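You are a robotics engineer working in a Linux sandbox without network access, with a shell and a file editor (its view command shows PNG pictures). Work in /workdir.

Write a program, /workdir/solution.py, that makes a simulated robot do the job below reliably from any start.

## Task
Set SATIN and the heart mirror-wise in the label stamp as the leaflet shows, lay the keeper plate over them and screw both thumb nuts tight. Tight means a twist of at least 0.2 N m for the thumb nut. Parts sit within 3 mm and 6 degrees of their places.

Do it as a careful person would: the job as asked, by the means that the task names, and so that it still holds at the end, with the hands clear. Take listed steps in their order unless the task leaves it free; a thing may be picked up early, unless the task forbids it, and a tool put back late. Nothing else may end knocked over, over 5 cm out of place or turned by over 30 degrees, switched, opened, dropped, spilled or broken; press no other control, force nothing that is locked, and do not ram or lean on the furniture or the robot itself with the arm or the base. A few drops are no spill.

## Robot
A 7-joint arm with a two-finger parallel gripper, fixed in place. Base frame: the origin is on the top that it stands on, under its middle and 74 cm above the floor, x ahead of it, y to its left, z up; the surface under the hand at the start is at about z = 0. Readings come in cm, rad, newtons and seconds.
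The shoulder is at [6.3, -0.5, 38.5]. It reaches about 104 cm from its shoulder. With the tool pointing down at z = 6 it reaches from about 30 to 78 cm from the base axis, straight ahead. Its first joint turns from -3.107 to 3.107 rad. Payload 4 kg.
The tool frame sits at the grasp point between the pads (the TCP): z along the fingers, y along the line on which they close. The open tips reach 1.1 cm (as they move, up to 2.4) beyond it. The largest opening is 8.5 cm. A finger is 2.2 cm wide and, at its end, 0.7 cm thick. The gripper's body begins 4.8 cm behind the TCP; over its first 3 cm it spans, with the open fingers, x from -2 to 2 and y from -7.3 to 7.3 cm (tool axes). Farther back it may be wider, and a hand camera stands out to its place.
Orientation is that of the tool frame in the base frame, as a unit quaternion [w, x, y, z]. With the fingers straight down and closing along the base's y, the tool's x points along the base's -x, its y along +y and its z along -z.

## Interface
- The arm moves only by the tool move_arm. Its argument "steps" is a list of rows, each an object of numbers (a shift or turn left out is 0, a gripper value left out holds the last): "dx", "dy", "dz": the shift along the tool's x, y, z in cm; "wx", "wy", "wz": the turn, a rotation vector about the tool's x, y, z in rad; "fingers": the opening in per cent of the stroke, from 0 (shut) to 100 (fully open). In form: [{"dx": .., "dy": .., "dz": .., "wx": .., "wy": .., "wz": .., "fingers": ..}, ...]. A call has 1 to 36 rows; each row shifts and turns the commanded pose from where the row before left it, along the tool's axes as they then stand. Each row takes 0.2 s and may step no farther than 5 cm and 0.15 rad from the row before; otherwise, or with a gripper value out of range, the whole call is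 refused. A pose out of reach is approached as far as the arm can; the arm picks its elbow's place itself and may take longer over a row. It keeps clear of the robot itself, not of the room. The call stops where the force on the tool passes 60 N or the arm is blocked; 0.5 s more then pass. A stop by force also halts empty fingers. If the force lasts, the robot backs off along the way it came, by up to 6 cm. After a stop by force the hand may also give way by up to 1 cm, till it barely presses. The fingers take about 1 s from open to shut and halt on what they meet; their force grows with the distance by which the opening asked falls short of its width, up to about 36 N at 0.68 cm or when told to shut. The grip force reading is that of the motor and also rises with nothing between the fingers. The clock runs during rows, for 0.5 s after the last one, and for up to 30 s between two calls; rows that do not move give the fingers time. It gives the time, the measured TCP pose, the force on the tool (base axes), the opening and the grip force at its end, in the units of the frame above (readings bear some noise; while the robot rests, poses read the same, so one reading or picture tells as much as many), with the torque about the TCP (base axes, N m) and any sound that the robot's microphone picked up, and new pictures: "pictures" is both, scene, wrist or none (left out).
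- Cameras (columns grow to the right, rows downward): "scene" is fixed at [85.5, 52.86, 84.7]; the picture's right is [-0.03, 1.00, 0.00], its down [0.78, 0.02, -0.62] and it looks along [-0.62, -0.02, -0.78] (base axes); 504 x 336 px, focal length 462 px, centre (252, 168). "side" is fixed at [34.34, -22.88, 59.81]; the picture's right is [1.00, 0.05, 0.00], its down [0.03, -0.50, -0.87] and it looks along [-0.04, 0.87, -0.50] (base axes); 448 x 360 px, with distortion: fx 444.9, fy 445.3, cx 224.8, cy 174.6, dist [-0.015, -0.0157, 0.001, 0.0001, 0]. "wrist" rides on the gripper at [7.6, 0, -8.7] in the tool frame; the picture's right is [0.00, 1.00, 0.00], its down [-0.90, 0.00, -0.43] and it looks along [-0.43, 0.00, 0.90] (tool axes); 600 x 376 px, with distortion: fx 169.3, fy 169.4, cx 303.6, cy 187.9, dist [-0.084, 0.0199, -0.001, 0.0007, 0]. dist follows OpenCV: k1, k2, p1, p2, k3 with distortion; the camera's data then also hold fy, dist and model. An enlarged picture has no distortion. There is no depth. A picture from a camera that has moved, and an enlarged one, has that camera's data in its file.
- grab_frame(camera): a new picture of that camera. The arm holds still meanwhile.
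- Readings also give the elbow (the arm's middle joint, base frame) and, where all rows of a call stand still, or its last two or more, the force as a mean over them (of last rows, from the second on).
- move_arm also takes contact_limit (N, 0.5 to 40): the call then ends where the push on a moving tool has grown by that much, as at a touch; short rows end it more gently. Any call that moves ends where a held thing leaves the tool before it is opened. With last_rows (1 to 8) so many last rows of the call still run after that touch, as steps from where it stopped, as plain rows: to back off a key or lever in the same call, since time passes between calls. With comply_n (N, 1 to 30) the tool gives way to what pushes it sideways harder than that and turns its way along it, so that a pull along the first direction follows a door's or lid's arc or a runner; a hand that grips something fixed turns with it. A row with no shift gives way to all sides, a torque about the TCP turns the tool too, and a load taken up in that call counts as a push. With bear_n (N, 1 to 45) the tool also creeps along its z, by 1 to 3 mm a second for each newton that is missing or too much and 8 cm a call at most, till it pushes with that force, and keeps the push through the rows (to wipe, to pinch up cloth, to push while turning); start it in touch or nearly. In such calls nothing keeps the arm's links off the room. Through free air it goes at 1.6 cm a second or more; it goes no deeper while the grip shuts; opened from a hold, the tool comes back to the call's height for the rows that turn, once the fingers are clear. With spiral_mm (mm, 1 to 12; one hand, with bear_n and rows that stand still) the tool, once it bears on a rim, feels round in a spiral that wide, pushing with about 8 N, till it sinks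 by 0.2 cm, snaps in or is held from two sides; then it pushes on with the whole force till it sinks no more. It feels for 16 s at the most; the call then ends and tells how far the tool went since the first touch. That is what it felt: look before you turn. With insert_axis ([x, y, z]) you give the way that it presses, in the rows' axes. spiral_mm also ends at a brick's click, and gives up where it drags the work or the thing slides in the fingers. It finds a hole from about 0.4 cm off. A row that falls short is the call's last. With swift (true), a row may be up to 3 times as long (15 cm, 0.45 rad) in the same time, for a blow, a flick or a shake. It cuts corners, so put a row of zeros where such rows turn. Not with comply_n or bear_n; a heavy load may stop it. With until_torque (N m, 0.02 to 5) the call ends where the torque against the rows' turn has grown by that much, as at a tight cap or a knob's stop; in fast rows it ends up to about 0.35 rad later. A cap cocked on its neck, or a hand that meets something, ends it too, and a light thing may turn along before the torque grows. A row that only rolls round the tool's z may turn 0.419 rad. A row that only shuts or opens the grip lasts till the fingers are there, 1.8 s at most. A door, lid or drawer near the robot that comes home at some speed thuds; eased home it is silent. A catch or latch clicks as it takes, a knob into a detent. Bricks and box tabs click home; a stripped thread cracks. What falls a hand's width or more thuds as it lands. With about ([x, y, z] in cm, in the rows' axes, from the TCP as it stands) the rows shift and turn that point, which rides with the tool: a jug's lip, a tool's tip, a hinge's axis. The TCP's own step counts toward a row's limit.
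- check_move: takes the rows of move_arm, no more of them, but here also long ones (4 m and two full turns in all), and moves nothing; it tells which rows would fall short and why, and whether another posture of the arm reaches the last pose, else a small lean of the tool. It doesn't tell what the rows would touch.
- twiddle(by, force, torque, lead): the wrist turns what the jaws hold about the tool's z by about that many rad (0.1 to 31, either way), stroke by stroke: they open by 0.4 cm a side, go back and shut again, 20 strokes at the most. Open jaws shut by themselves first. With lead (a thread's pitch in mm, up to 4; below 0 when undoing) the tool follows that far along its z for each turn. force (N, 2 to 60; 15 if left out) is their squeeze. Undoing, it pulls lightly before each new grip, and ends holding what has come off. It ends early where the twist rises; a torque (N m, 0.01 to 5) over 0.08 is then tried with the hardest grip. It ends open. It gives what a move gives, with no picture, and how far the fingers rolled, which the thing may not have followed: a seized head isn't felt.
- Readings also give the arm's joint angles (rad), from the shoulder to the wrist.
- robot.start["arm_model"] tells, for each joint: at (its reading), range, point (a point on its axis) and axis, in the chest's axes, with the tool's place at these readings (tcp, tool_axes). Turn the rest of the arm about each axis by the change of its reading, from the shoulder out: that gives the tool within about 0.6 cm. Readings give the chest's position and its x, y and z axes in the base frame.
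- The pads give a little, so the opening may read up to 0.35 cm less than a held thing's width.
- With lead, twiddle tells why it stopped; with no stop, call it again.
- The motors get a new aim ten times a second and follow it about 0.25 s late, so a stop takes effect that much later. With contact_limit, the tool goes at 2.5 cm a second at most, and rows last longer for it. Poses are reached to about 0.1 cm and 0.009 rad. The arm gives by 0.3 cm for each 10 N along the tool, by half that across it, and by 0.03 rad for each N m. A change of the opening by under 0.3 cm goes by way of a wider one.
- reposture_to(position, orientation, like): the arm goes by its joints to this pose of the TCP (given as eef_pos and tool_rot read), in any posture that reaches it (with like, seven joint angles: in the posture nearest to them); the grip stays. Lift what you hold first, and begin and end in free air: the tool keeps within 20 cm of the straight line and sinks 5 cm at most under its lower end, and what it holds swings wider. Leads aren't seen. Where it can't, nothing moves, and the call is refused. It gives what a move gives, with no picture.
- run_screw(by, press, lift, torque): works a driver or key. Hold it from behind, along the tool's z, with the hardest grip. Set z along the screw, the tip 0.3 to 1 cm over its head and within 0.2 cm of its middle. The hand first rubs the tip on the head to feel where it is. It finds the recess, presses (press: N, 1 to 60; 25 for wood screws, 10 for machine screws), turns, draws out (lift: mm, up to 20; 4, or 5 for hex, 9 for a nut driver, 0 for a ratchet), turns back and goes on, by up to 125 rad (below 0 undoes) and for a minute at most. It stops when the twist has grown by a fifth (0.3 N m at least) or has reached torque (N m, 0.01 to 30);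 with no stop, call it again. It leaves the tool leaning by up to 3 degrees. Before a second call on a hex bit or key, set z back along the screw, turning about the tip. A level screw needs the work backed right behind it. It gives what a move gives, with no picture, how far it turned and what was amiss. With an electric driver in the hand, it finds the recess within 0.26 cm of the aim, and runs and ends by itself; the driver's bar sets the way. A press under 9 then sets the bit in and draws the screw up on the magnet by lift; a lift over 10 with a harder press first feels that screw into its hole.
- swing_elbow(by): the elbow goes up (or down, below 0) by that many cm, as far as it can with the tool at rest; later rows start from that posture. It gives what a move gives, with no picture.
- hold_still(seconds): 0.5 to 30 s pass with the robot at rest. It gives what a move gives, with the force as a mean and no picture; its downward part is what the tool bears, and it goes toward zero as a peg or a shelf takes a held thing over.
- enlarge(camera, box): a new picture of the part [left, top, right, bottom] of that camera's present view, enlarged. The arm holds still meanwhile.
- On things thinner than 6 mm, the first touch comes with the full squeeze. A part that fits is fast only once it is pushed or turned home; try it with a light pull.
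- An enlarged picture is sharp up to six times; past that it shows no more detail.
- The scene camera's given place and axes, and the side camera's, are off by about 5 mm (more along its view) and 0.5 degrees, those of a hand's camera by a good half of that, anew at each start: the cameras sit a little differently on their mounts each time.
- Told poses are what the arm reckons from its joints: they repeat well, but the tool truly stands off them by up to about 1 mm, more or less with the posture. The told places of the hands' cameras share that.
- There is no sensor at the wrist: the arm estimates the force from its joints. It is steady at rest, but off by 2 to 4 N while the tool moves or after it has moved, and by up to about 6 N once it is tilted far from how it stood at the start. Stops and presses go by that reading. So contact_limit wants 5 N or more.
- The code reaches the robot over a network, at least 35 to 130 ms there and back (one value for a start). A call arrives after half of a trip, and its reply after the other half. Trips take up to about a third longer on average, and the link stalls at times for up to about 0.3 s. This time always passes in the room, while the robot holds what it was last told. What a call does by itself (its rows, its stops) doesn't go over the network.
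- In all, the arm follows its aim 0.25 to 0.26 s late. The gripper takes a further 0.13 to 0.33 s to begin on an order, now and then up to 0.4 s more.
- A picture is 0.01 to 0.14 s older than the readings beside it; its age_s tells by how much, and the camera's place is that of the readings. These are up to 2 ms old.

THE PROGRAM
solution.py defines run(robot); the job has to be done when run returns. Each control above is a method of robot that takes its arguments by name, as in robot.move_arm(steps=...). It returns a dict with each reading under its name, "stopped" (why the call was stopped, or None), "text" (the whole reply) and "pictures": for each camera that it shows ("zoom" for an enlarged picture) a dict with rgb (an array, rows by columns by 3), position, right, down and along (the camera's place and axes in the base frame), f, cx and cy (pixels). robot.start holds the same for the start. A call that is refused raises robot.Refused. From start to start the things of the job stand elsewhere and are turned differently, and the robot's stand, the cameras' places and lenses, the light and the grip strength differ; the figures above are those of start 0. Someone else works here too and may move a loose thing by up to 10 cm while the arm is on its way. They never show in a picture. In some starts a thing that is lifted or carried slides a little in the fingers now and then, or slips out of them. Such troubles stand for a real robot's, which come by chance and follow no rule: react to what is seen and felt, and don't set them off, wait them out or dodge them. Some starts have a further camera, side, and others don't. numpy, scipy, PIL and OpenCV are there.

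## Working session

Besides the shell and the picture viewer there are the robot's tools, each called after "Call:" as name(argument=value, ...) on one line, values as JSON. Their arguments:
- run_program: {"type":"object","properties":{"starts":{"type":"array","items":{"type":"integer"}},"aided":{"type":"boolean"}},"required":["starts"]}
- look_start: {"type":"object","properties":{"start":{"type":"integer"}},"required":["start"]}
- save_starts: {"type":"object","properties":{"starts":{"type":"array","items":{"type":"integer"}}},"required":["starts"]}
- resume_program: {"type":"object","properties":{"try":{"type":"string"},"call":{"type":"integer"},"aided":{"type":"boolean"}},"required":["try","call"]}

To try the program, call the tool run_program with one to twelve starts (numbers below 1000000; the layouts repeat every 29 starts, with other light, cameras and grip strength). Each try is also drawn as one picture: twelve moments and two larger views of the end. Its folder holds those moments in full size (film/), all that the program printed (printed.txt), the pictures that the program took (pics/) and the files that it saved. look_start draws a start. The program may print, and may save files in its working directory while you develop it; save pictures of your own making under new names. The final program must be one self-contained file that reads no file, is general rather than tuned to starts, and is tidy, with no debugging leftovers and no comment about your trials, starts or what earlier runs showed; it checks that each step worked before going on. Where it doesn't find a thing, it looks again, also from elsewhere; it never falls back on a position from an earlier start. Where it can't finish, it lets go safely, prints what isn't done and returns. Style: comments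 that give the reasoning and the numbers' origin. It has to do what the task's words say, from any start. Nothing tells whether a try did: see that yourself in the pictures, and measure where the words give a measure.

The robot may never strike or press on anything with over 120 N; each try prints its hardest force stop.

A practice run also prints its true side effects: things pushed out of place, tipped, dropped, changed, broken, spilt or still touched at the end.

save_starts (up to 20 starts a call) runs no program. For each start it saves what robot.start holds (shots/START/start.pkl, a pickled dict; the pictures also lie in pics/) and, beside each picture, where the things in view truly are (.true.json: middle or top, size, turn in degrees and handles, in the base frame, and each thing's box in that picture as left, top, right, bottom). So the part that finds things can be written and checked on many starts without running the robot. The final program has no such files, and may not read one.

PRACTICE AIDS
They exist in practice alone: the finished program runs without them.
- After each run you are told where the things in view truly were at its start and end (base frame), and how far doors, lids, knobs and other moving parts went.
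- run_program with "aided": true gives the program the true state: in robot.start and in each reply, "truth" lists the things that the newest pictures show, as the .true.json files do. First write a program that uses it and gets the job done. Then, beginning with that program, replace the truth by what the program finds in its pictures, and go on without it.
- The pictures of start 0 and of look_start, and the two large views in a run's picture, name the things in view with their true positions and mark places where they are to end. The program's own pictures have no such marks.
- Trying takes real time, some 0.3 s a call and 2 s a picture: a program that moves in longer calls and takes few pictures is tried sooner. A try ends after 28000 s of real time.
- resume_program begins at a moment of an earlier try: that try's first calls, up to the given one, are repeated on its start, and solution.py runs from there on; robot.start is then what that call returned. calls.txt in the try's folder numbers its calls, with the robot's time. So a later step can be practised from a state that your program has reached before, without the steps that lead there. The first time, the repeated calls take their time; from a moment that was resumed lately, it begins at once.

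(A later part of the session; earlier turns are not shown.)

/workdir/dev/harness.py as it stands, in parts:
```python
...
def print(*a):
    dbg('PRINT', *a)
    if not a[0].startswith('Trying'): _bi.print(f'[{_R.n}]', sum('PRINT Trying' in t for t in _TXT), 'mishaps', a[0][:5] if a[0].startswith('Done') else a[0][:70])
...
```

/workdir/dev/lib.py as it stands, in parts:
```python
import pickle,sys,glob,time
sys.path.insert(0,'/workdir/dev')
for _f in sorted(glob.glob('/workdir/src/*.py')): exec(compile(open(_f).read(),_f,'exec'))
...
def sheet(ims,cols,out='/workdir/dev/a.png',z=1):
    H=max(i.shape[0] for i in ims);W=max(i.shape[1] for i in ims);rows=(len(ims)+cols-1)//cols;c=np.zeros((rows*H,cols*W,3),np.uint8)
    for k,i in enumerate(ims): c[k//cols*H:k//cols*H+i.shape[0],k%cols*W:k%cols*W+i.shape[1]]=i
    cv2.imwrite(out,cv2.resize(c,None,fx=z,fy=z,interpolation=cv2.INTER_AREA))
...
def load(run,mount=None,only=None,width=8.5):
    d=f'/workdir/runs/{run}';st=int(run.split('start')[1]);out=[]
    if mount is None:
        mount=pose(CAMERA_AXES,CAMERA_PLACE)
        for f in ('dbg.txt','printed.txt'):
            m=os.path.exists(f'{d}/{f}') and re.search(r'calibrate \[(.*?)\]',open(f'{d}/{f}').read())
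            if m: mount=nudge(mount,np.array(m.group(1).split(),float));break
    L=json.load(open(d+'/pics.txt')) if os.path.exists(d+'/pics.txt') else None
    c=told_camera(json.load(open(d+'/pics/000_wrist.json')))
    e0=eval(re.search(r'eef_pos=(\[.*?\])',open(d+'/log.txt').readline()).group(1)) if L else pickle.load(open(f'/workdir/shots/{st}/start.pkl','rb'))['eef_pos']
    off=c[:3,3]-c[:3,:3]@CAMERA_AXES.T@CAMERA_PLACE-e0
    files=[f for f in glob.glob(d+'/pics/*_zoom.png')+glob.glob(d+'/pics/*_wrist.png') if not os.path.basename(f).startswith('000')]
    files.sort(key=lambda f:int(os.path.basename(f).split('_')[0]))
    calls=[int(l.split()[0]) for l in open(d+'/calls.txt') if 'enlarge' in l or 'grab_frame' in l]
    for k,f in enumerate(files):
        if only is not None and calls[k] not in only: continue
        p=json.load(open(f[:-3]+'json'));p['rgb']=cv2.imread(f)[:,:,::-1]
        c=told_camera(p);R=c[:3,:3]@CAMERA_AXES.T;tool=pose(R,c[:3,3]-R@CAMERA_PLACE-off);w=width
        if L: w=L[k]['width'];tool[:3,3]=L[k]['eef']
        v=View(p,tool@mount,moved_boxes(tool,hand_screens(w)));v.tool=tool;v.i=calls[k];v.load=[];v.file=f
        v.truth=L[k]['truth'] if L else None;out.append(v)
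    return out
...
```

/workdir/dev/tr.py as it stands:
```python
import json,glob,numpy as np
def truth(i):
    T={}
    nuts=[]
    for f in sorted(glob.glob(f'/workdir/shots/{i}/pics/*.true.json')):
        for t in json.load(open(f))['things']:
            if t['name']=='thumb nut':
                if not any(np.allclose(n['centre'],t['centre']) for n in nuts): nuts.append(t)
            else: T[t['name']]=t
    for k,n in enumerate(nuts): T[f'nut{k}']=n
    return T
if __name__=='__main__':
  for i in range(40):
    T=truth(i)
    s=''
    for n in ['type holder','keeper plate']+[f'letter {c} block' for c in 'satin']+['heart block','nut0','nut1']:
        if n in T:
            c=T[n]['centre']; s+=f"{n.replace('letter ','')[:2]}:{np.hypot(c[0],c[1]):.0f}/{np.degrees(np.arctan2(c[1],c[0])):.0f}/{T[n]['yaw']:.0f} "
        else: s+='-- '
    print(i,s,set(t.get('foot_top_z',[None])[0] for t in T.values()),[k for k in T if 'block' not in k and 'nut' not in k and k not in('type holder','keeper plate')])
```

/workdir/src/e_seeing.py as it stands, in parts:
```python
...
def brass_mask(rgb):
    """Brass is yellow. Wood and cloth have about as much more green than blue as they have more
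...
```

Call:
run_program(starts=[1012,1013,1014,1015,1016,1017,1018,1019,1020,1021,1022,1023], aided=false)

```text
start 1012: the program ran to its end; ended at 1046 s after 404 calls; force stops 0; side effects: none; picture: runs/026_start1012/film.png
truly, at the start (base frame, cm): type holder middle [40.5, 44.3, 3.9], turned 179.0 degrees; letter s block middle [28.2, 41.4, 2.7], turned 133.0 degrees; letter a block middle [66.4, 29.9, 2.7], turned -109.0 degrees; letter t block middle [41.2, 19.9, 2.7], turned -41.0 degrees; letter i block middle [16.4, 38.7, 2.7], turned -144.0 degrees; letter n block middle [41.2, 28.0, 2.7], turned 112.0 degrees; heart block middle [30.1, 34.0, 2.7], turned 128.0 degrees; keeper plate middle [71.3, 35.4, 2.7], turned -1.0 degrees; thumb nut middle [52.6, 16.3, 2.0], turned 105.0 degrees; thumb nut middle [61.8, 18.8, 2.0], turned 95.0 degrees; stamp kit board middle [51.4, 42.8, 1.2], turned -1.0 degrees; stamp leaflet middle [51.8, 61.2, 14.5], turned -1.0 degrees; red scrunchie middle [8.6, 31.0, 1.4], its own corners [[7.0, 28.7, 1.4], [10.6, 29.0, 1.3], [10.3, 33.4, 1.3], [7.0, 33.3, 1.4]], 71% lying open; ribbon reel middle [8.6, 40.0, 1.5], turned 0.0 degrees
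truly, at the end (base frame, cm): type holder middle [40.5, 44.3, 3.9], turned 179.0 degrees; letter s block middle [36.5, 44.5, 4.3], turned -1.0 degrees; letter a block middle [38.1, 44.4, 4.3], turned 179.0 degrees; letter t block middle [39.7, 44.4, 4.3], turned 179.0 degrees; letter i block middle [41.3, 44.4, 4.3], turned 179.0 degrees; letter n block middle [42.9, 44.3, 4.3], turned -1.0 degrees; heart block middle [44.5, 44.3, 4.3], turned 179.0 degrees; keeper plate middle [40.5, 44.4, 5.0], turned -1.0 degrees; thumb nut middle [33.8, 44.5, 6.1], turned 131.0 degrees; thumb nut middle [47.2, 44.2, 6.1], turned 87.0 degrees; stamp kit board middle [51.4, 42.8, 1.2], turned -1.0 degrees; stamp leaflet middle [51.8, 61.2, 14.5], turned -1.0 degrees; ribbon reel middle [8.6, 40.0, 1.5], turned 0.0 degrees; red scrunchie middle [8.6, 31.0, 1.4], its own corners [[7.0, 28.7, 1.4], [10.6, 29.0, 1.3], [10.3, 33.4, 1.3], [7.0, 33.3, 1.4]], 71% lying open; order tray middle [4.5, 35.5, 0.6], turned 0.0 degrees; hair pin tin middle [0.4, 40.0, 1.4], turned 0.0 degrees
Done: SATIN and the heart are set, the keeper plate is on and both thumb nuts are tight.

start 1013: the program ran to its end; ended at 1010 s after 399 calls; force stops 0; side effects: none; picture: runs/026_start1013/film.png
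truly, at the start (base frame, cm): type holder middle [61.9, -10.2, 3.9], turned 17.0 degrees; letter s block middle [57.6, -0.4, 2.7], turned 115.0 degrees; letter a block middle [73.3, -13.7, 2.7], turned 85.0 degrees; letter t block middle [41.9, 10.1, 2.7], turned 46.0 degrees; letter i block middle [53.8, 6.7, 2.7], turned 97.0 degrees; letter n block middle [43.0, -7.1, 2.7], turned -19.0 degrees; heart block middle [33.4, -8.7, 2.7], turned -35.0 degrees; keeper plate middle [76.7, -25.1, 2.7], turned -45.0 degrees; thumb nut middle [74.5, -39.9, 2.0], turned 160.0 degrees; thumb nut middle [65.7, -37.9, 2.0], turned 125.0 degrees; stamp kit board middle [67.5, -6.0, 1.2], turned -45.0 degrees; stamp leaflet middle [80.5, 7.0, 14.5], turned -45.0 degrees
truly, at the end (base frame, cm): type holder middle [61.9, -10.2, 3.9], turned 17.0 degrees; letter s block middle [65.8, -9.0, 4.3], turned -163.0 degrees; letter a block middle [64.2, -9.5, 4.3], turned 17.0 degrees; letter t block middle [62.7, -10.0, 4.3], turned 17.0 degrees; letter i block middle [61.2, -10.5, 4.3], turned 17.0 degrees; letter n block middle [59.6, -10.9, 4.3], turned 17.0 degrees; heart block middle [58.0, -11.4, 4.3], turned 17.0 degrees; keeper plate middle [61.8, -10.3, 5.0], turned 17.0 degrees; thumb nut middle [55.5, -12.2, 6.1], turned 174.0 degrees; thumb nut middle [68.3, -8.2, 6.1], turned 115.0 degrees; stamp kit board middle [67.5, -6.0, 1.2], turned -45.0 degrees; stamp leaflet middle [80.5, 7.0, 14.5], turned -45.0 degrees; ribbon reel middle [34.4, 22.2, 1.5], turned -45.0 degrees; red scrunchie middle [28.0, 15.8, 1.4], its own corners [[25.2, 15.4, 1.4], [28.0, 13.0, 1.3], [30.9, 16.3, 1.3], [28.5, 18.6, 1.4]], 71% lying open
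Done: SATIN and the heart are set, the keeper plate is on and both thumb nuts are tight.

start 1014: the program ran to its end; ended at 1168 s after 467 calls; force stops 0; side effects: none; picture: runs/026_start1014/film.png
truly, at the start (base frame, cm): type holder middle [60.0, 13.8, 3.9], turned 58.0 degrees; letter s block middle [60.2, 32.5, 2.7], turned 125.0 degrees; letter a block middle [34.9, 6.4, 2.7], turned 128.0 degrees; letter t block middle [79.0, 38.9, 2.7], turned 89.0 degrees; letter i block middle [79.2, 31.4, 2.7], turned 110.0 degrees; letter n block middle [44.2, 20.9, 2.7], turned 152.0 degrees; heart block middle [63.4, 4.8, 2.7], turned -160.0 degrees; keeper plate middle [45.6, -6.0, 2.7], turned -135.0 degrees; thumb nut middle [39.5, 13.4, 2.0], turned 107.0 degrees; thumb nut middle [47.3, 16.9, 2.0], turned -43.0 degrees
truly, at the end (base frame, cm): type holder middle [60.0, 13.8, 3.9], turned 58.0 degrees; letter s block middle [62.2, 17.2, 4.3], turned -122.0 degrees; letter a block middle [61.4, 15.9, 4.3], turned 58.0 degrees; letter t block middle [60.5, 14.5, 4.3], turned 58.0 degrees; letter i block middle [59.7, 13.1, 4.3], turned 58.0 degrees; letter n block middle [58.8, 11.8, 4.3], turned -122.0 degrees; heart block middle [57.9, 10.4, 4.3], turned 58.0 degrees; keeper plate middle [60.0, 13.9, 5.0], turned -122.0 degrees; thumb nut middle [56.5, 8.1, 6.1], turned 76.0 degrees; thumb nut middle [63.6, 19.5, 6.1], turned -100.0 degrees; stamp kit board middle [64.7, 3.2, 1.2], turned -135.0 degrees; stamp leaflet middle [77.7, -9.8, 14.5], turned -135.0 degrees; red scrunchie middle [86.5, 42.7, 1.4], its own corners [[86.1, 45.5, 1.4], [83.7, 42.7, 1.3], [87.0, 39.8, 1.3], [89.3, 42.3, 1.4]], 71% lying open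; ribbon reel middle [92.9, 36.4, 1.5], turned -135.0 degrees
Done: SATIN and the heart are set, the keeper plate is on and both thumb nuts are tight.

start 1015: the program ran to its end; ended at 1191 s after 424 calls; force stops 0; side effects: none; picture: runs/026_start1015/film.png
truly, at the start (base frame, cm): type holder middle [29.6, 44.1, 3.9], turned -132.0 degrees; letter s block middle [14.9, 54.4, 2.7], turned 123.0 degrees; letter a block middle [42.6, 61.3, 2.7], turned 0.0 degrees; letter t block middle [29.9, 59.0, 2.7], turned 96.0 degrees; letter i block middle [14.3, 68.4, 2.7], turned 89.0 degrees; letter n block middle [-3.3, 43.0, 2.7], turned -155.0 degrees; heart block middle [25.2, 69.3, 2.7], turned 41.0 degrees; keeper plate middle [39.2, 76.7, 2.7], turned 45.0 degrees; thumb nut middle [36.8, 63.6, 2.0], turned 99.0 degrees; thumb nut middle [47.2, 55.4, 2.0], turned 60.0 degrees; red scrunchie middle [-1.7, 28.0, 1.4], its own corners [[-1.3, 25.2, 1.4], [1.1, 28.0, 1.3], [-2.2, 30.9, 1.3], [-4.5, 28.5, 1.4]], 71% lying open; ribbon reel middle [-8.1, 34.4, 1.5], turned 45.0 degrees; stamp kit board middle [20.2, 67.5, 1.2], turned 45.0 degrees; order tray middle [-7.8, 28.3, 0.6], turned 45.0 degrees; pink hair claw middle [-7.5, 22.2, 1.9], turned 45.0 degrees; stamp leaflet middle [7.2, 80.5, 14.5], turned 45.0 degrees
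truly, at the end (base frame, cm): type holder middle [29.6, 44.1, 3.9], turned -132.0 degrees; letter s block middle [26.8, 41.1, 4.3], turned 48.0 degrees; letter a block middle [27.9, 42.3, 4.3], turned -132.0 degrees; letter t block middle [29.0, 43.5, 4.3], turned -132.0 degrees; letter i block middle [30.1, 44.7, 4.3], turned 48.0 degrees; letter n block middle [31.1, 45.9, 4.3], turned -132.0 degrees; heart block middle [32.2, 47.1, 4.3], turned -132.0 degrees; keeper plate middle [29.5, 44.2, 5.0], turned 47.0 degrees; thumb nut middle [25.1, 39.1, 6.1], turned 91.0 degrees; thumb nut middle [34.0, 49.1, 6.1], turned 36.0 degrees; stamp kit board middle [20.2, 67.5, 1.2], turned 45.0 degrees; red scrunchie middle [-1.7, 28.0, 1.4], its own corners [[-1.3, 25.2, 1.4], [1.1, 28.0, 1.3], [-2.2, 30.9, 1.3], [-4.5, 28.5, 1.4]], 71% lying open; ribbon reel middle [-8.1, 34.4, 1.5], turned 45.0 degrees; stamp leaflet middle [7.2, 80.5, 14.5], turned 45.0 degrees; order tray middle [-7.8, 28.3, 0.6], turned 45.0 degrees; pink hair claw middle [-7.5, 22.2, 1.9], turned 45.0 degrees
Done: SATIN and the heart are set, the keeper plate is on and both thumb nuts are tight.

start 1016: the program ran to its end; ended at 1070 s after 438 calls; force stops 0; side effects: none; picture: runs/026_start1016/film.png
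truly, at the start (base frame, cm): type holder middle [34.8, 7.4, 3.8], turned 136.0 degrees; letter s block middle [61.3, 33.7, 2.7], turned -162.0 degrees; letter a block middle [45.5, -1.5, 2.7], turned 133.0 degrees; letter t block middle [60.5, 10.1, 2.7], turned -94.0 degrees; letter i block middle [71.7, 32.3, 2.7], turned -26.0 degrees; letter n block middle [39.6, 16.1, 2.7], turned 41.0 degrees; heart block middle [64.3, 19.2, 2.7], turned 82.0 degrees; keeper plate middle [38.5, -13.1, 2.7], turned -135.0 degrees; thumb nut middle [46.8, -13.9, 2.0], turned 31.0 degrees; thumb nut middle [45.0, 9.8, 2.0], turned -46.0 degrees; stamp kit board middle [57.6, -3.9, 1.2], turned -135.0 degrees; stamp leaflet middle [70.6, -16.9, 14.5], turned -135.0 degrees
truly, at the end (base frame, cm): type holder middle [53.7, 0.2, 3.9], turned 136.0 degrees; letter s block middle [50.8, 3.1, 4.3], turned 136.0 degrees; letter a block middle [52.0, 2.0, 4.3], turned 136.0 degrees; letter t block middle [53.1, 0.8, 4.3], turned 136.0 degrees; letter i block middle [54.2, -0.3, 4.3], turned -44.0 degrees; letter n block middle [55.4, -1.4, 4.3], turned -44.0 degrees; heart block middle [56.6, -2.6, 4.3], turned 135.0 degrees; keeper plate middle [53.6, 0.2, 5.0], turned 135.0 degrees; thumb nut middle [58.5, -4.4, 6.1], turned 68.0 degrees; thumb nut middle [48.9, 4.9, 6.1], turned -90.0 degrees; stamp kit board middle [57.6, -3.9, 1.2], turned -135.0 degrees; stamp leaflet middle [70.6, -16.9, 14.5], turned -135.0 degrees; ribbon reel middle [85.8, 29.3, 1.5], turned -135.0 degrees
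Done: SATIN and the heart are set, the keeper plate is on and both thumb nuts are tight.

start 1017: the program ran to its end; ended at 1144 s after 467 calls; force stops 0; side effects: none; picture: runs/026_start1017/film.png
truly, at the start (base frame, cm): type holder middle [53.6, 20.1, 3.9], turned 160.0 degrees; letter s block middle [65.9, 10.6, 2.7], turned 87.0 degrees; letter a block middle [74.5, 20.4, 2.7], turned 154.0 degrees; letter t block middle [57.3, -0.1, 2.7], turned 100.0 degrees; letter i block middle [70.0, 29.0, 2.7], turned -164.0 degrees; letter n block middle [43.3, 0.4, 2.7], turned 27.0 degrees; heart block middle [73.9, 39.1, 2.7], turned -67.0 degrees; keeper plate middle [45.6, -6.0, 2.7], turned -135.0 degrees; thumb nut middle [32.5, -6.6, 2.0], turned 23.0 degrees; thumb nut middle [40.8, 9.8, 2.0], turned 167.0 degrees
truly, at the end (base frame, cm): type holder middle [53.6, 20.1, 3.9], turned 160.0 degrees; letter s block middle [49.8, 21.5, 4.3], turned -20.0 degrees; letter a block middle [51.3, 20.9, 4.3], turned 160.0 degrees; letter t block middle [52.8, 20.4, 4.3], turned 160.0 degrees; letter i block middle [54.3, 19.8, 4.3], turned 160.0 degrees; letter n block middle [55.8, 19.2, 4.3], turned -20.0 degrees; heart block middle [57.4, 18.7, 4.3], turned 160.0 degrees; keeper plate middle [53.5, 20.1, 5.0], turned 159.0 degrees; thumb nut middle [59.9, 17.8, 6.1], turned 31.0 degrees; thumb nut middle [47.3, 22.4, 6.1], turned 126.0 degrees; stamp kit board middle [64.7, 3.2, 1.2], turned -135.0 degrees; stamp leaflet middle [77.7, -9.8, 14.5], turned -135.0 degrees
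Trying again: the A block doesn't show where it was.
Done: SATIN and the heart are set, the keeper plate is on and both thumb nuts are tight.

start 1018: the program ran to its end; ended at 1027 s after 410 calls; force stops 0; side effects: none; picture: runs/026_start1018/film.png
truly, at the start (base frame, cm): type holder middle [54.1, 14.4, 3.7], turned 97.0 degrees; letter s block middle [39.2, 44.4, 2.7], turned -25.0 degrees; letter a block middle [66.4, 22.1, 2.7], turned -156.0 degrees; letter t block middle [57.7, 38.2, 2.7], turned 90.0 degrees; letter i block middle [41.3, 32.4, 2.7], turned 22.0 degrees; letter n block middle [57.1, 44.4, 2.7], turned 90.0 degrees; heart block middle [52.3, 31.2, 2.7], turned 137.0 degrees; keeper plate middle [72.4, 34.9, 2.7], turned -1.0 degrees; thumb nut middle [73.9, 14.3, 2.0], turned 159.0 degrees; thumb nut middle [70.6, 20.4, 2.0], turned -38.0 degrees
truly, at the end (base frame, cm): type holder middle [56.0, 23.5, 3.9], turned 63.0 degrees; letter s block middle [57.8, 27.1, 4.3], turned 63.0 degrees; letter a block middle [57.1, 25.7, 4.3], turned 63.0 degrees; letter t block middle [56.4, 24.3, 4.3], turned 63.0 degrees; letter i block middle [55.7, 22.8, 4.3], turned 63.0 degrees; letter n block middle [55.0, 21.4, 4.3], turned 63.0 degrees; heart block middle [54.2, 20.0, 4.3], turned 63.0 degrees; keeper plate middle [56.0, 23.5, 5.0], turned 63.0 degrees; thumb nut middle [52.9, 17.5, 6.1], turned 96.0 degrees; thumb nut middle [59.0, 29.5, 6.1], turned -16.0 degrees; stamp kit board middle [52.5, 42.2, 1.2], turned -1.0 degrees; stamp leaflet middle [52.7, 60.6, 14.5], turned -1.0 degrees; teal scrunchie middle [95.8, 18.5, 1.4], its own corners [[93.3, 17.3, 1.5], [97.5, 16.1, 1.3], [97.8, 20.5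, 1.3], [93.2, 19.8, 1.4]], 71% lying open
Done: SATIN and the heart are set, the keeper plate is on and both thumb nuts are tight.

start 1019: the program ran to its end; ended at 1189 s after 499 calls; force stops 0; side effects: none; picture: runs/026_start1019/film.png
truly, at the start (base frame, cm): type holder middle [35.9, 15.9, 3.9], turned -162.0 degrees; letter s block middle [22.4, 17.7, 2.7], turned -116.0 degrees; letter a block middle [39.1, 52.6, 2.7], turned -132.0 degrees; letter t block middle [32.4, 48.1, 2.7], turned 84.0 degrees; letter i block middle [47.8, 48.4, 2.7], turned -35.0 degrees; letter n block middle [43.5, 37.1, 2.7], turned 119.0 degrees; heart block middle [48.2, 42.8, 2.7], turned 77.0 degrees; keeper plate middle [36.5, -2.0, 2.7], turned -90.0 degrees; thumb nut middle [42.8, -8.2, 2.0], turned -173.0 degrees; thumb nut middle [17.0, -6.6, 2.0], turned 82.0 degrees; stamp leaflet middle [61.9, 18.0, 14.5], turned -90.0 degrees; stamp kit board middle [43.5, 18.0, 1.2], turned -90.0 degrees; satin scarf middle [43.3, -36.6, 1.9], its own corners [[39.2, -30.0, 0.0], [35.5, -43.3, 0.0], [55.9, -48.5, 0.5], [51.1, -25.6, 0.0]], 33% lying open
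truly, at the end (base frame, cm): type holder middle [27.9, 32.6, 3.9], turned -120.0 degrees; letter s block middle [25.8, 29.1, 4.3], turned -120.0 degrees; letter a block middle [26.6, 30.5, 4.3], turned -120.0 degrees; letter t block middle [27.4, 31.9, 4.3], turned -120.0 degrees; letter i block middle [28.2, 33.3, 4.3], turned 60.0 degrees; letter n block middle [29.0, 34.6, 4.3], turned 60.0 degrees; heart block middle [29.9, 36.1, 4.3], turned -120.0 degrees; keeper plate middle [27.9, 32.6, 5.0], turned 59.0 degrees; thumb nut middle [31.2, 38.4, 6.1], turned -137.0 degrees; thumb nut middle [24.5, 26.8, 6.1], turned 159.0 degrees; stamp kit board middle [43.5, 18.0, 1.2], turned -90.0 degrees; red scrunchie middle [31.0, 61.4, 1.4], its own corners [[28.7, 63.0, 1.4], [29.0, 59.4, 1.3], [33.4, 59.7, 1.3], [33.3, 63.0, 1.4]], 71% lying open; ribbon reel middle [40.0, 61.4, 1.5], turned -90.0 degrees; stamp leaflet middle [61.9, 18.0, 14.5], turned -90.0 degrees; order tray middle [35.5, 65.5, 0.6], turned -90.0 degrees; pink hair claw middle [31.0, 69.6, 1.9], turned -90.0 degrees
Trying again: the fingers have caught the slipping type holder by a narrower part of it.
Trying again: the S block slipped out of the fingers.
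Trying again: the S block slipped out of the fingers.
Trying again: the S block slipped out of the fingers.
Trying again: the thumb nut slipped out of the fingers.
Done: SATIN and the heart are set, the keeper plate is on and both thumb nuts are tight.

start 1020: the program ran to its end; ended at 1142 s after 442 calls; force stops 0; side effects: none; picture: runs/026_start1020/film.png
truly, at the start (base frame, cm): type holder middle [40.1, 9.5, 3.9], turned 155.0 degrees; letter s block middle [51.0, 15.8, 2.7], turned 77.0 degrees; letter a block middle [32.9, -8.8, 2.7], turned 72.0 degrees; letter t block middle [78.7, 28.0, 1.0], turned -157.0 degrees; letter i block middle [54.8, 24.4, 2.7], turned 2.0 degrees; letter n block middle [73.9, 22.7, 2.7], turned 23.0 degrees; heart block middle [66.7, 4.3, 2.7], turned -103.0 degrees; keeper plate middle [38.0, -14.4, 2.7], turned -135.0 degrees; thumb nut middle [58.6, -5.3, 2.0], turned -68.0 degrees; thumb nut middle [25.3, -5.0, 2.0], turned 95.0 degrees; stamp leaflet middle [70.1, -18.4, 14.5], turned -135.0 degrees; stamp kit board middle [57.2, -5.3, 1.2], turned -135.0 degrees; satin scarf middle [18.9, -42.4, 1.9], its own corners [[20.6, -34.8, 0.0], [8.6, -41.6, 0.0], [19.4, -59.7, 0.5], [32.2, -40.1, 0.0]], 33% lying open; teal scrunchie middle [9.0, -17.2, 1.4], its own corners [[9.9, -14.5, 1.5], [6.1, -16.7, 1.3], [9.0, -20.0, 1.3], [11.7, -16.3, 1.4]], 71% lying open; small dish middle [6.0, -20.2, 0.5], turned -135.0 degrees; brown hair claw middle [3.0, -23.1, 1.9], turned -127.0 degrees
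truly, at the end (base frame, cm): type holder middle [42.9, 6.5, 3.9], turned 154.0 degrees; letter s block middle [39.3, 8.2, 4.3], turned -26.0 degrees; letter a block middle [40.7, 7.5, 4.3], turned 154.0 degrees; letter t block middle [42.1, 6.9, 4.3], turned 154.0 degrees; letter i block middle [43.6, 6.1, 4.3], turned -26.0 degrees; letter n block middle [45.0, 5.5, 4.3], turned 154.0 degrees; heart block middle [46.6, 4.8, 4.3], turned 154.0 degrees; keeper plate middle [42.9, 6.5, 5.0], turned 154.0 degrees; thumb nut middle [49.0, 3.6, 6.1], turned -84.0 degrees; thumb nut middle [36.9, 9.4, 6.1], turned 91.0 degrees; stamp kit board middle [57.2, -5.3, 1.2], turned -135.0 degrees; stamp leaflet middle [70.1, -18.4, 14.5], turned -135.0 degrees; teal scrunchie middle [9.0, -17.2, 1.4], its own corners [[9.9, -14.5, 1.5], [6.1, -16.7, 1.3], [9.0, -20.0, 1.3], [11.7, -16.3, 1.4]], 71% lying open
Done: SATIN and the heart are set, the keeper plate is on and both thumb nuts are tight.

start 1021: the program ran to its end; ended at 3046 s after 1015 calls; force stops 0; side effects: none; picture: runs/026_start1021/film.png
truly, at the start (base frame, cm): type holder middle [48.1, 3.6, 3.9], turned -135.0 degrees; letter s block middle [74.0, 11.9, 2.7], turned 178.0 degrees; letter a block middle [61.5, 16.7, 2.7], turned 43.0 degrees; letter t block middle [81.1, 20.8, 2.7], turned 111.0 degrees; letter i block middle [63.5, 31.0, 2.7], turned -146.0 degrees; letter n block middle [40.7, 11.9, 2.7], turned -172.0 degrees; heart block middle [52.5, 25.1, 2.7], turned 2.0 degrees; keeper plate middle [37.4, -14.1, 2.7], turned -135.0 degrees; thumb nut middle [59.5, -2.2, 2.0], turned -8.0 degrees; thumb nut middle [20.5, -12.2, 2.0], turned 86.0 degrees
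truly, at the end (base frame, cm): type holder middle [48.1, 3.6, 3.9], turned -136.0 degrees; letter s block middle [45.2, 0.7, 4.3], turned -136.0 degrees; letter a block middle [46.3, 1.9, 4.3], turned -136.0 degrees; letter t block middle [47.5, 3.0, 4.3], turned -136.0 degrees; letter i block middle [48.7, 4.1, 4.3], turned -136.0 degrees; letter n block middle [49.8, 5.2, 4.3], turned -136.0 degrees; heart block middle [50.9, 6.4, 4.3], turned -136.0 degrees; keeper plate middle [48.2, 3.6, 5.0], turned -135.0 degrees; thumb nut middle [52.9, 8.3, 6.1], turned -86.0 degrees; thumb nut middle [43.3, -1.1, 6.1], turned 85.0 degrees; stamp kit board middle [56.5, -5.0, 1.2], turned -135.0 degrees; stamp leaflet middle [69.5, -18.0, 14.5], turned -135.0 degrees
Trying again: could not find 2 block.
Trying again: could not find 2 block.
Done: SATIN and the heart are set, the keeper plate is on and both thumb nuts are tight.

start 1022: the program ran to its end; ended at 1142 s after 477 calls; force stops 0; side effects: none; picture: runs/026_start1022/film.png
truly, at the start (base frame, cm): type holder middle [45.3, 38.0, 3.9], turned 79.0 degrees; letter s block middle [24.8, 19.7, 2.7], turned 69.0 degrees; letter a block middle [46.7, 18.0, 2.7], turned 9.0 degrees; letter t block middle [35.9, 42.9, 2.7], turned -124.0 degrees; letter i block middle [56.7, 29.0, 2.7], turned 178.0 degrees; letter n block middle [19.2, 39.4, 2.7], turned 146.0 degrees; heart block middle [33.9, 33.1, 2.7], turned 32.0 degrees; keeper plate middle [72.1, 36.4, 2.7], turned 0.0 degrees; thumb nut middle [71.4, 28.3, 2.0], turned 141.0 degrees; thumb nut middle [52.7, 16.1, 2.0], turned -138.0 degrees; stamp kit board middle [52.1, 43.2, 1.2], turned 0.0 degrees
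truly, at the end (base frame, cm): type holder middle [45.3, 38.0, 3.9], turned 79.0 degrees; letter s block middle [46.1, 42.0, 4.3], turned 79.0 degrees; letter a block middle [45.8, 40.4, 4.3], turned 79.0 degrees; letter t block middle [45.4, 38.8, 4.3], turned 79.0 degrees; letter i block middle [45.2, 37.3, 4.3], turned -101.0 degrees; letter n block middle [44.9, 35.7, 4.3], turned 79.0 degrees; heart block middle [44.6, 34.1, 4.3], turned 79.0 degrees; keeper plate middle [45.3, 38.1, 5.0], turned 79.0 degrees; thumb nut middle [44.1, 31.4, 6.1], turned 145.0 degrees; thumb nut middle [46.6, 44.6, 6.1], turned -147.0 degrees; stamp kit board middle [52.1, 43.2, 1.2], turned 0.0 degrees; stamp leaflet middle [51.9, 61.6, 14.5], turned 0.0 degrees; ribbon reel middle [8.6, 40.0, 1.5], turned 0.0 degrees; red scrunchie middle [8.6, 31.0, 1.4], its own corners [[7.0, 28.7, 1.4], [10.6, 29.0, 1.3], [10.3, 33.4, 1.3], [7.0, 33.3, 1.4]], 71% lying open; order tray middle [4.5, 35.5, 0.6], turned 0.0 degrees
Trying again: the A block slipped out of the fingers.
Trying again: the N block slipped out of the fingers.
Done: SATIN and the heart are set, the keeper plate is on and both thumb nuts are tight.

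start 1023: the program ran to its end; ended at 1275 s after 466 calls; force stops 0; side effects: none; picture: runs/026_start1023/film.png
truly, at the start (base frame, cm): type holder middle [48.5, 19.3, 3.9], turned -80.0 degrees; letter s block middle [20.2, 21.3, 2.7], turned 64.0 degrees; letter a block middle [40.6, 29.2, 2.7], turned -26.0 degrees; letter t block middle [57.4, 39.2, 2.7], turned -118.0 degrees; letter i block middle [30.7, 33.6, 2.7], turned 133.0 degrees; letter n block middle [32.7, 44.0, 2.7], turned -157.0 degrees; heart block middle [24.8, 28.9, 2.7], turned -129.0 degrees; keeper plate middle [72.8, 34.3, 2.7], turned -2.0 degrees; thumb nut middle [75.0, 15.9, 2.0], turned -40.0 degrees; thumb nut middle [82.4, 16.2, 2.0], turned 158.0 degrees; stamp kit board middle [53.0, 42.0, 1.2], turned -2.0 degrees; stamp leaflet middle [53.6, 60.3, 14.5], turned -2.0 degrees; ribbon reel middle [8.6, 40.0, 1.5], turned 0.0 degrees; red scrunchie middle [8.6, 31.0, 1.4], its own corners [[7.0, 28.7, 1.4], [10.6, 29.0, 1.3], [10.3, 33.4, 1.3], [7.0, 33.3, 1.4]], 71% lying open; order tray middle [4.5, 35.5, 0.6], turned 0.0 degrees; hair pin tin middle [0.4, 40.0, 1.4], turned 0.0 degrees
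truly, at the end (base frame, cm): type holder middle [49.5, 23.3, 3.9], turned -80.0 degrees; letter s block middle [50.3, 19.4, 4.3], turned 100.0 degrees; letter a block middle [49.9, 20.9, 4.3], turned -80.0 degrees; letter t block middle [49.7, 22.5, 4.3], turned -80.0 degrees; letter i block middle [49.4, 24.1, 4.3], turned 100.0 degrees; letter n block middle [49.1, 25.7, 4.3], turned -80.0 degrees; heart block middle [48.9, 27.2, 4.3], turned -80.0 degrees; keeper plate middle [49.6, 23.3, 5.0], turned 99.0 degrees; thumb nut middle [50.7, 16.7, 6.1], turned -91.0 degrees; thumb nut middle [48.4, 30.0, 6.1], turned -163.0 degrees; stamp kit board middle [53.0, 42.0, 1.2], turned -2.0 degrees; stamp leaflet middle [53.6, 60.3, 14.5], turned -2.0 degrees
Trying again: the T block slipped out of the fingers.
Done: SATIN and the heart are set, the keeper plate is on and both thumb nuts are tight.
```

```bash
cd /workdir; cp solution.py dev/final_v2.py; ls runs/026_start1021 runs/026_start1021/film; grep -c . runs/026_start1021/calls.txt; head -c 400 runs/026_start1021/calls.txt; ls runs/026_start1021/pics | head -8; ls runs/026_start1021/pics | wc -l
```

```text
runs/026_start1021:
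calls.txt
film
film.png
pics
printed.txt
solution.py

runs/026_start1021/film:
00_0s.png
01_57s.png
02_138s.png
03_235s.png
04_395s.png
05_638s.png
06_1050s.png
07_1309s.png
08_1615s.png
09_2021s.png
10_2534s.png
11_3046s.png
1015
1 5.0 s move_arm
2 5.1 s enlarge
3 7.1 s move_arm
4 7.2 s enlarge
5 10.1 s move_arm
6 10.2 s enlarge
7 12.2 s move_arm
8 12.3 s enlarge
9 15.2 s move_arm
10 15.3 s enlarge
11 17.1 s move_arm
12 17.2 s enlarge
13 24.5 s move_arm
14 24.6 s enlarge
15 30.8 s move_arm
16 30.9 s enlarge
17 39.4 s move_arm
18 39.5 s enlarge
19 49.6 s move_arm
20 49.7 s enlarge
21 51.8 s move_arm
22 51.9 s enlarge
23 57.000_scene.json
000_scene.png
000_side.json
000_side.png
000_wrist.json
000_wrist.png
003_zoom.json
003_zoom.png
714
```

View /workdir/runs/026_start1021/film.png

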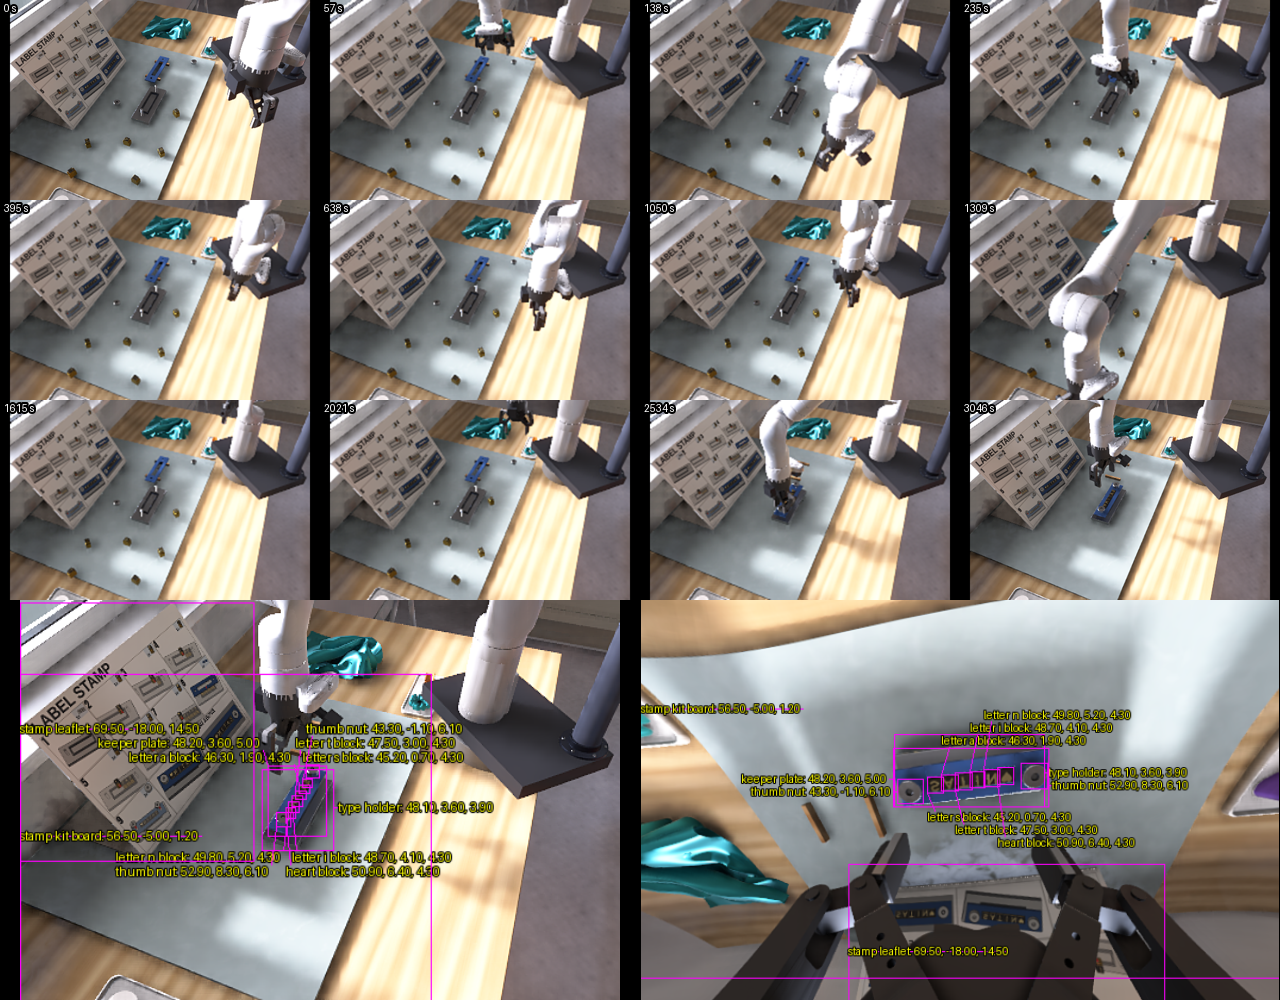

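```bash
cd /workdir; cat > dev/t_a.py <<'E'
import sys; sys.path.insert(0,'/workdir/dev')
from lib import *
import lib
d='/workdir/runs/026_start1021'
files=sorted([f for f in glob.glob(d+'/pics/*_zoom.png')+glob.glob(d+'/pics/*_wrist.png') if not os.path.basename(f).startswith('000')],key=lambda f:int(os.path.basename(f).split('_')[0]))
ims=[]
for f in files[:6]+files[12:30]:
    im=cv2.imread(f); m=brass_mask(im[:,:,::-1])>0; im[m]=(255,0,255)
    im=cv2.resize(im,(400,250),interpolation=cv2.INTER_AREA); cv2.putText(im,os.path.basename(f)[:3],(4,16),0,0.55,(0,0,255),2); ims.append(im)
sheet(ims,4)
E
python3 dev/t_a.py
```

```text
(no output)
```

View /workdir/dev/a.png

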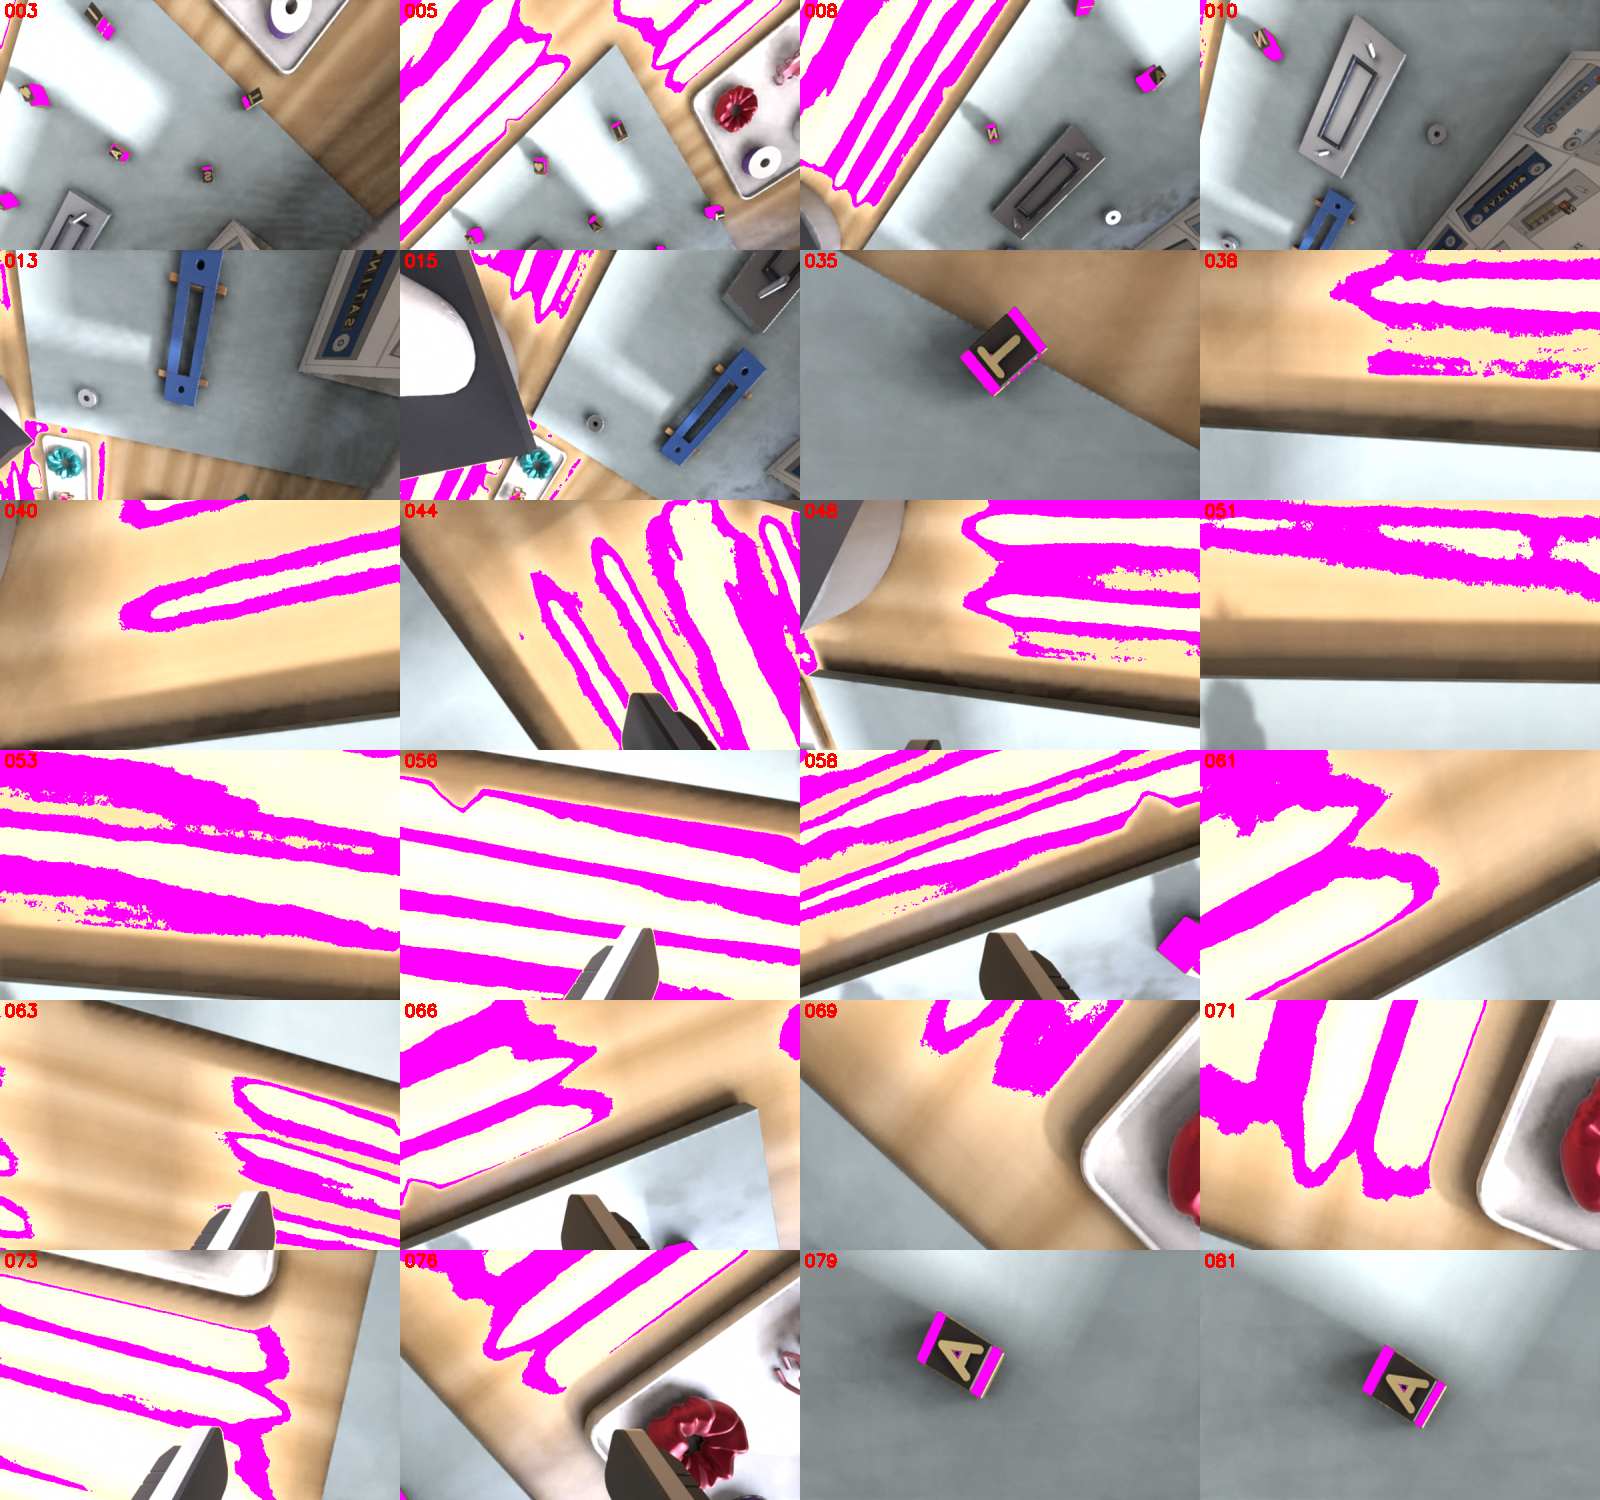

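Call:
save_starts(starts=[1021])

```text
shots/1021: start.pkl, pics/000_scene.true.json, pics/000_wrist.true.json, pics/000_side.true.json
```

```bash
cd /workdir; grep -n "brass_mask\|stray_brass" src/*.py; python3 - <<'E'
import sys; sys.path.insert(0,'/workdir/dev')
from lib import *
d='/workdir/runs/026_start1021/pics/'
for n in ('038','040','044','053','061','069','071','035','079'):
    im=cv2.imread(d+n+'_zoom.png')[:,:,::-1]; m=brass_mask(im)>0
    p=im[m]; print(n,m.sum(),[np.percentile(p[:,c],[0.2,2,50,98]).tolist() for c in range(3)])
E
sed -n 1,30p dev/lib.py | grep -n "log.txt" | head -2; ls runs/026_start1021/pics | tail -3
```

```text
src/e_seeing.py:8:def brass_mask(rgb):
src/e_seeing.py:167:def stray_brass(view, blocks):
src/e_seeing.py:169:    return (brass_mask(view.rgb) > 0) & ~view.covered(view.screens + grown(blocks, 0.15))
src/h_search.py:87:        return stray_brass(view, [solid for part in self.bench.of(BLOCK) if part.sure and part is not self.bench.held
038 31920 [[252.0, 253.0, 255.0, 255.0], [239.0, 240.0, 247.0, 255.0], [178.0, 180.0, 193.0, 215.0]]
040 25135 [[252.0, 253.0, 255.0, 255.0], [239.0, 240.0, 251.0, 255.0], [186.0, 188.0, 203.0, 216.0]]
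044 49338 [[252.0, 253.0, 255.0, 255.0], [239.0, 240.0, 253.0, 255.0], [179.0, 182.0, 199.0, 215.0]]
053 81273 [[252.0, 253.0, 255.0, 255.0], [239.0, 240.0, 251.0, 255.0], [179.0, 181.0, 196.0, 215.0]]
061 45925 [[252.0, 253.0, 255.0, 255.0], [240.0, 241.0, 254.0, 255.0], [180.0, 183.0, 200.0, 216.0]]
069 20623 [[252.0, 253.0, 255.0, 255.0], [240.0, 241.0, 253.0, 255.0], [183.0, 186.0, 207.0, 216.0]]
071 39840 [[252.0, 253.0, 255.0, 255.0], [240.0, 241.0, 255.0, 255.0], [180.0, 184.0, 204.0, 215.0]]
035 2671 [[32.34, 83.4, 117.0, 194.0], [24.68, 58.0, 87.0, 182.19999999999982], [7.699999999999999, 15.0, 31.0, 126.0]]
079 2512 [[15.022, 63.0, 139.0, 176.0], [13.0, 46.0, 102.0, 133.0], [4.0, 6.0, 40.0, 62.0]]
27:    e0=eval(re.search(r'eef_pos=(\[.*?\])',open(d+'/log.txt').readline()).group(1)) if L else pickle.load(open(f'/workdir/shots/{st}/start.pkl','rb'))['eef_pos']
982_zoom.png
992_zoom.json
992_zoom.png
```

```bash
cd /workdir; sed -n 84,135p src/c_fit.py; cat dev/tr.py | head -20; ls shots | tr '\n' ' '
```

```text
    @property
    def eye(self):
        return self.camera[:3, 3]

    def project(self, points):
        """Pixels of points, and whether they lie in the picture."""
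        local = apply(inv(self.camera), points)
        xy = local[..., :2] / np.maximum(local[..., 2:], 1e-3)
        ahead = local[..., 2] > 1
        if self.dist is not None:
            xy, ahead = distort(xy, self.dist), ahead & ((xy ** 2).sum(-1) < 5)
        u = xy * self.f + (self.cx, self.cy)
        inside = (u > 2).all(-1) & (u[..., 0] < self.width - 3) & (u[..., 1] < self.height - 3)
        return u, inside & ahead

    def rays(self, pixels):
        xy = (np.asarray(pixels, float).reshape(-1, 2) - (self.cx, self.cy)) / self.f
        if self.dist is not None:
            xy = cv2.undistortPoints(xy[:, None], np.eye(3), np.asarray(self.dist, float))[:, 0]
        d = np.c_[xy, np.ones(len(xy))] @ self.camera[:3, :3].T
        return d / np.linalg.norm(d, axis=1)[:, None]

    def on_plane(self, pixels, z):
        d = self.rays(pixels)
        return self.eye + d * ((z - self.eye[2]) / np.minimum(d[:, 2], -1e-3))[:, None]

    def sees(self, points):
        return self.project(points)[1] & ~hidden_by(self.screens, points, self.eye)

    def covered(self, boxes):
        """A mask of the pixels that the boxes take up."""
        mask = np.zeros((self.height, self.width), np.uint8)
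        for solid in boxes:
            if (apply(inv(self.camera), corners(solid))[:, 2] > 1).all():
                pixels = np.clip(self.project(corners(solid))[0], -9999, 9999)
                cv2.fillConvexPoly(mask, cv2.convexHull(np.round(pixels).astype(np.int32)), 1)
        return mask > 0

    def scale(self, point):
        """Pixels per cm at that point."""
        return self.f / max(apply(inv(self.camera), point)[2], 1.0)

    def plan(self, T, xs, ys):
        """The picture laid on the x-y plane of pose T, and where that plane is in sight."""
        gx, gy = np.meshgrid(xs, ys)
        points = apply(T, np.stack([gx, gy, 0 * gx], -1))
        seen = self.sees(points.reshape(-1, 3)).reshape(gx.shape)
        return sample(self.rgb, self.project(points)[0]).astype(np.float32), seen


def distort(xy, dist):
    k1, k2, p1, p2, k3 = dist
import json,glob,numpy as np
def truth(i):
    T={}
    nuts=[]
    for f in sorted(glob.glob(f'/workdir/shots/{i}/pics/*.true.json')):
        for t in json.load(open(f))['things']:
            if t['name']=='thumb nut':
                if not any(np.allclose(n['centre'],t['centre']) for n in nuts): nuts.append(t)
            else: T[t['name']]=t
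    for k,n in enumerate(nuts): T[f'nut{k}']=n
    return T
if __name__=='__main__':
  for i in range(40):
    T=truth(i)
    s=''
    for n in ['type holder','keeper plate']+[f'letter {c} block' for c in 'satin']+['heart block','nut0','nut1']:
        if n in T:
            c=T[n]['centre']; s+=f"{n.replace('letter ','')[:2]}:{np.hypot(c[0],c[1]):.0f}/{np.degrees(np.arctan2(c[1],c[0])):.0f}/{T[n]['yaw']:.0f} "
        else: s+='-- '
    print(i,s,set(t.get('foot_top_z',[None])[0] for t in T.values()),[k for k in T if 'block' not in k and 'nut' not in k and k not in('type holder','keeper plate')])
0 1 10 1008 1011 1021 11 12 13 14 15 16 17 18 19 2 20 21 22 23 24 25 26 27 28 29 3 30 31 32 33 34 35 36 37 38 39 4 5 6 7 8 9 
```

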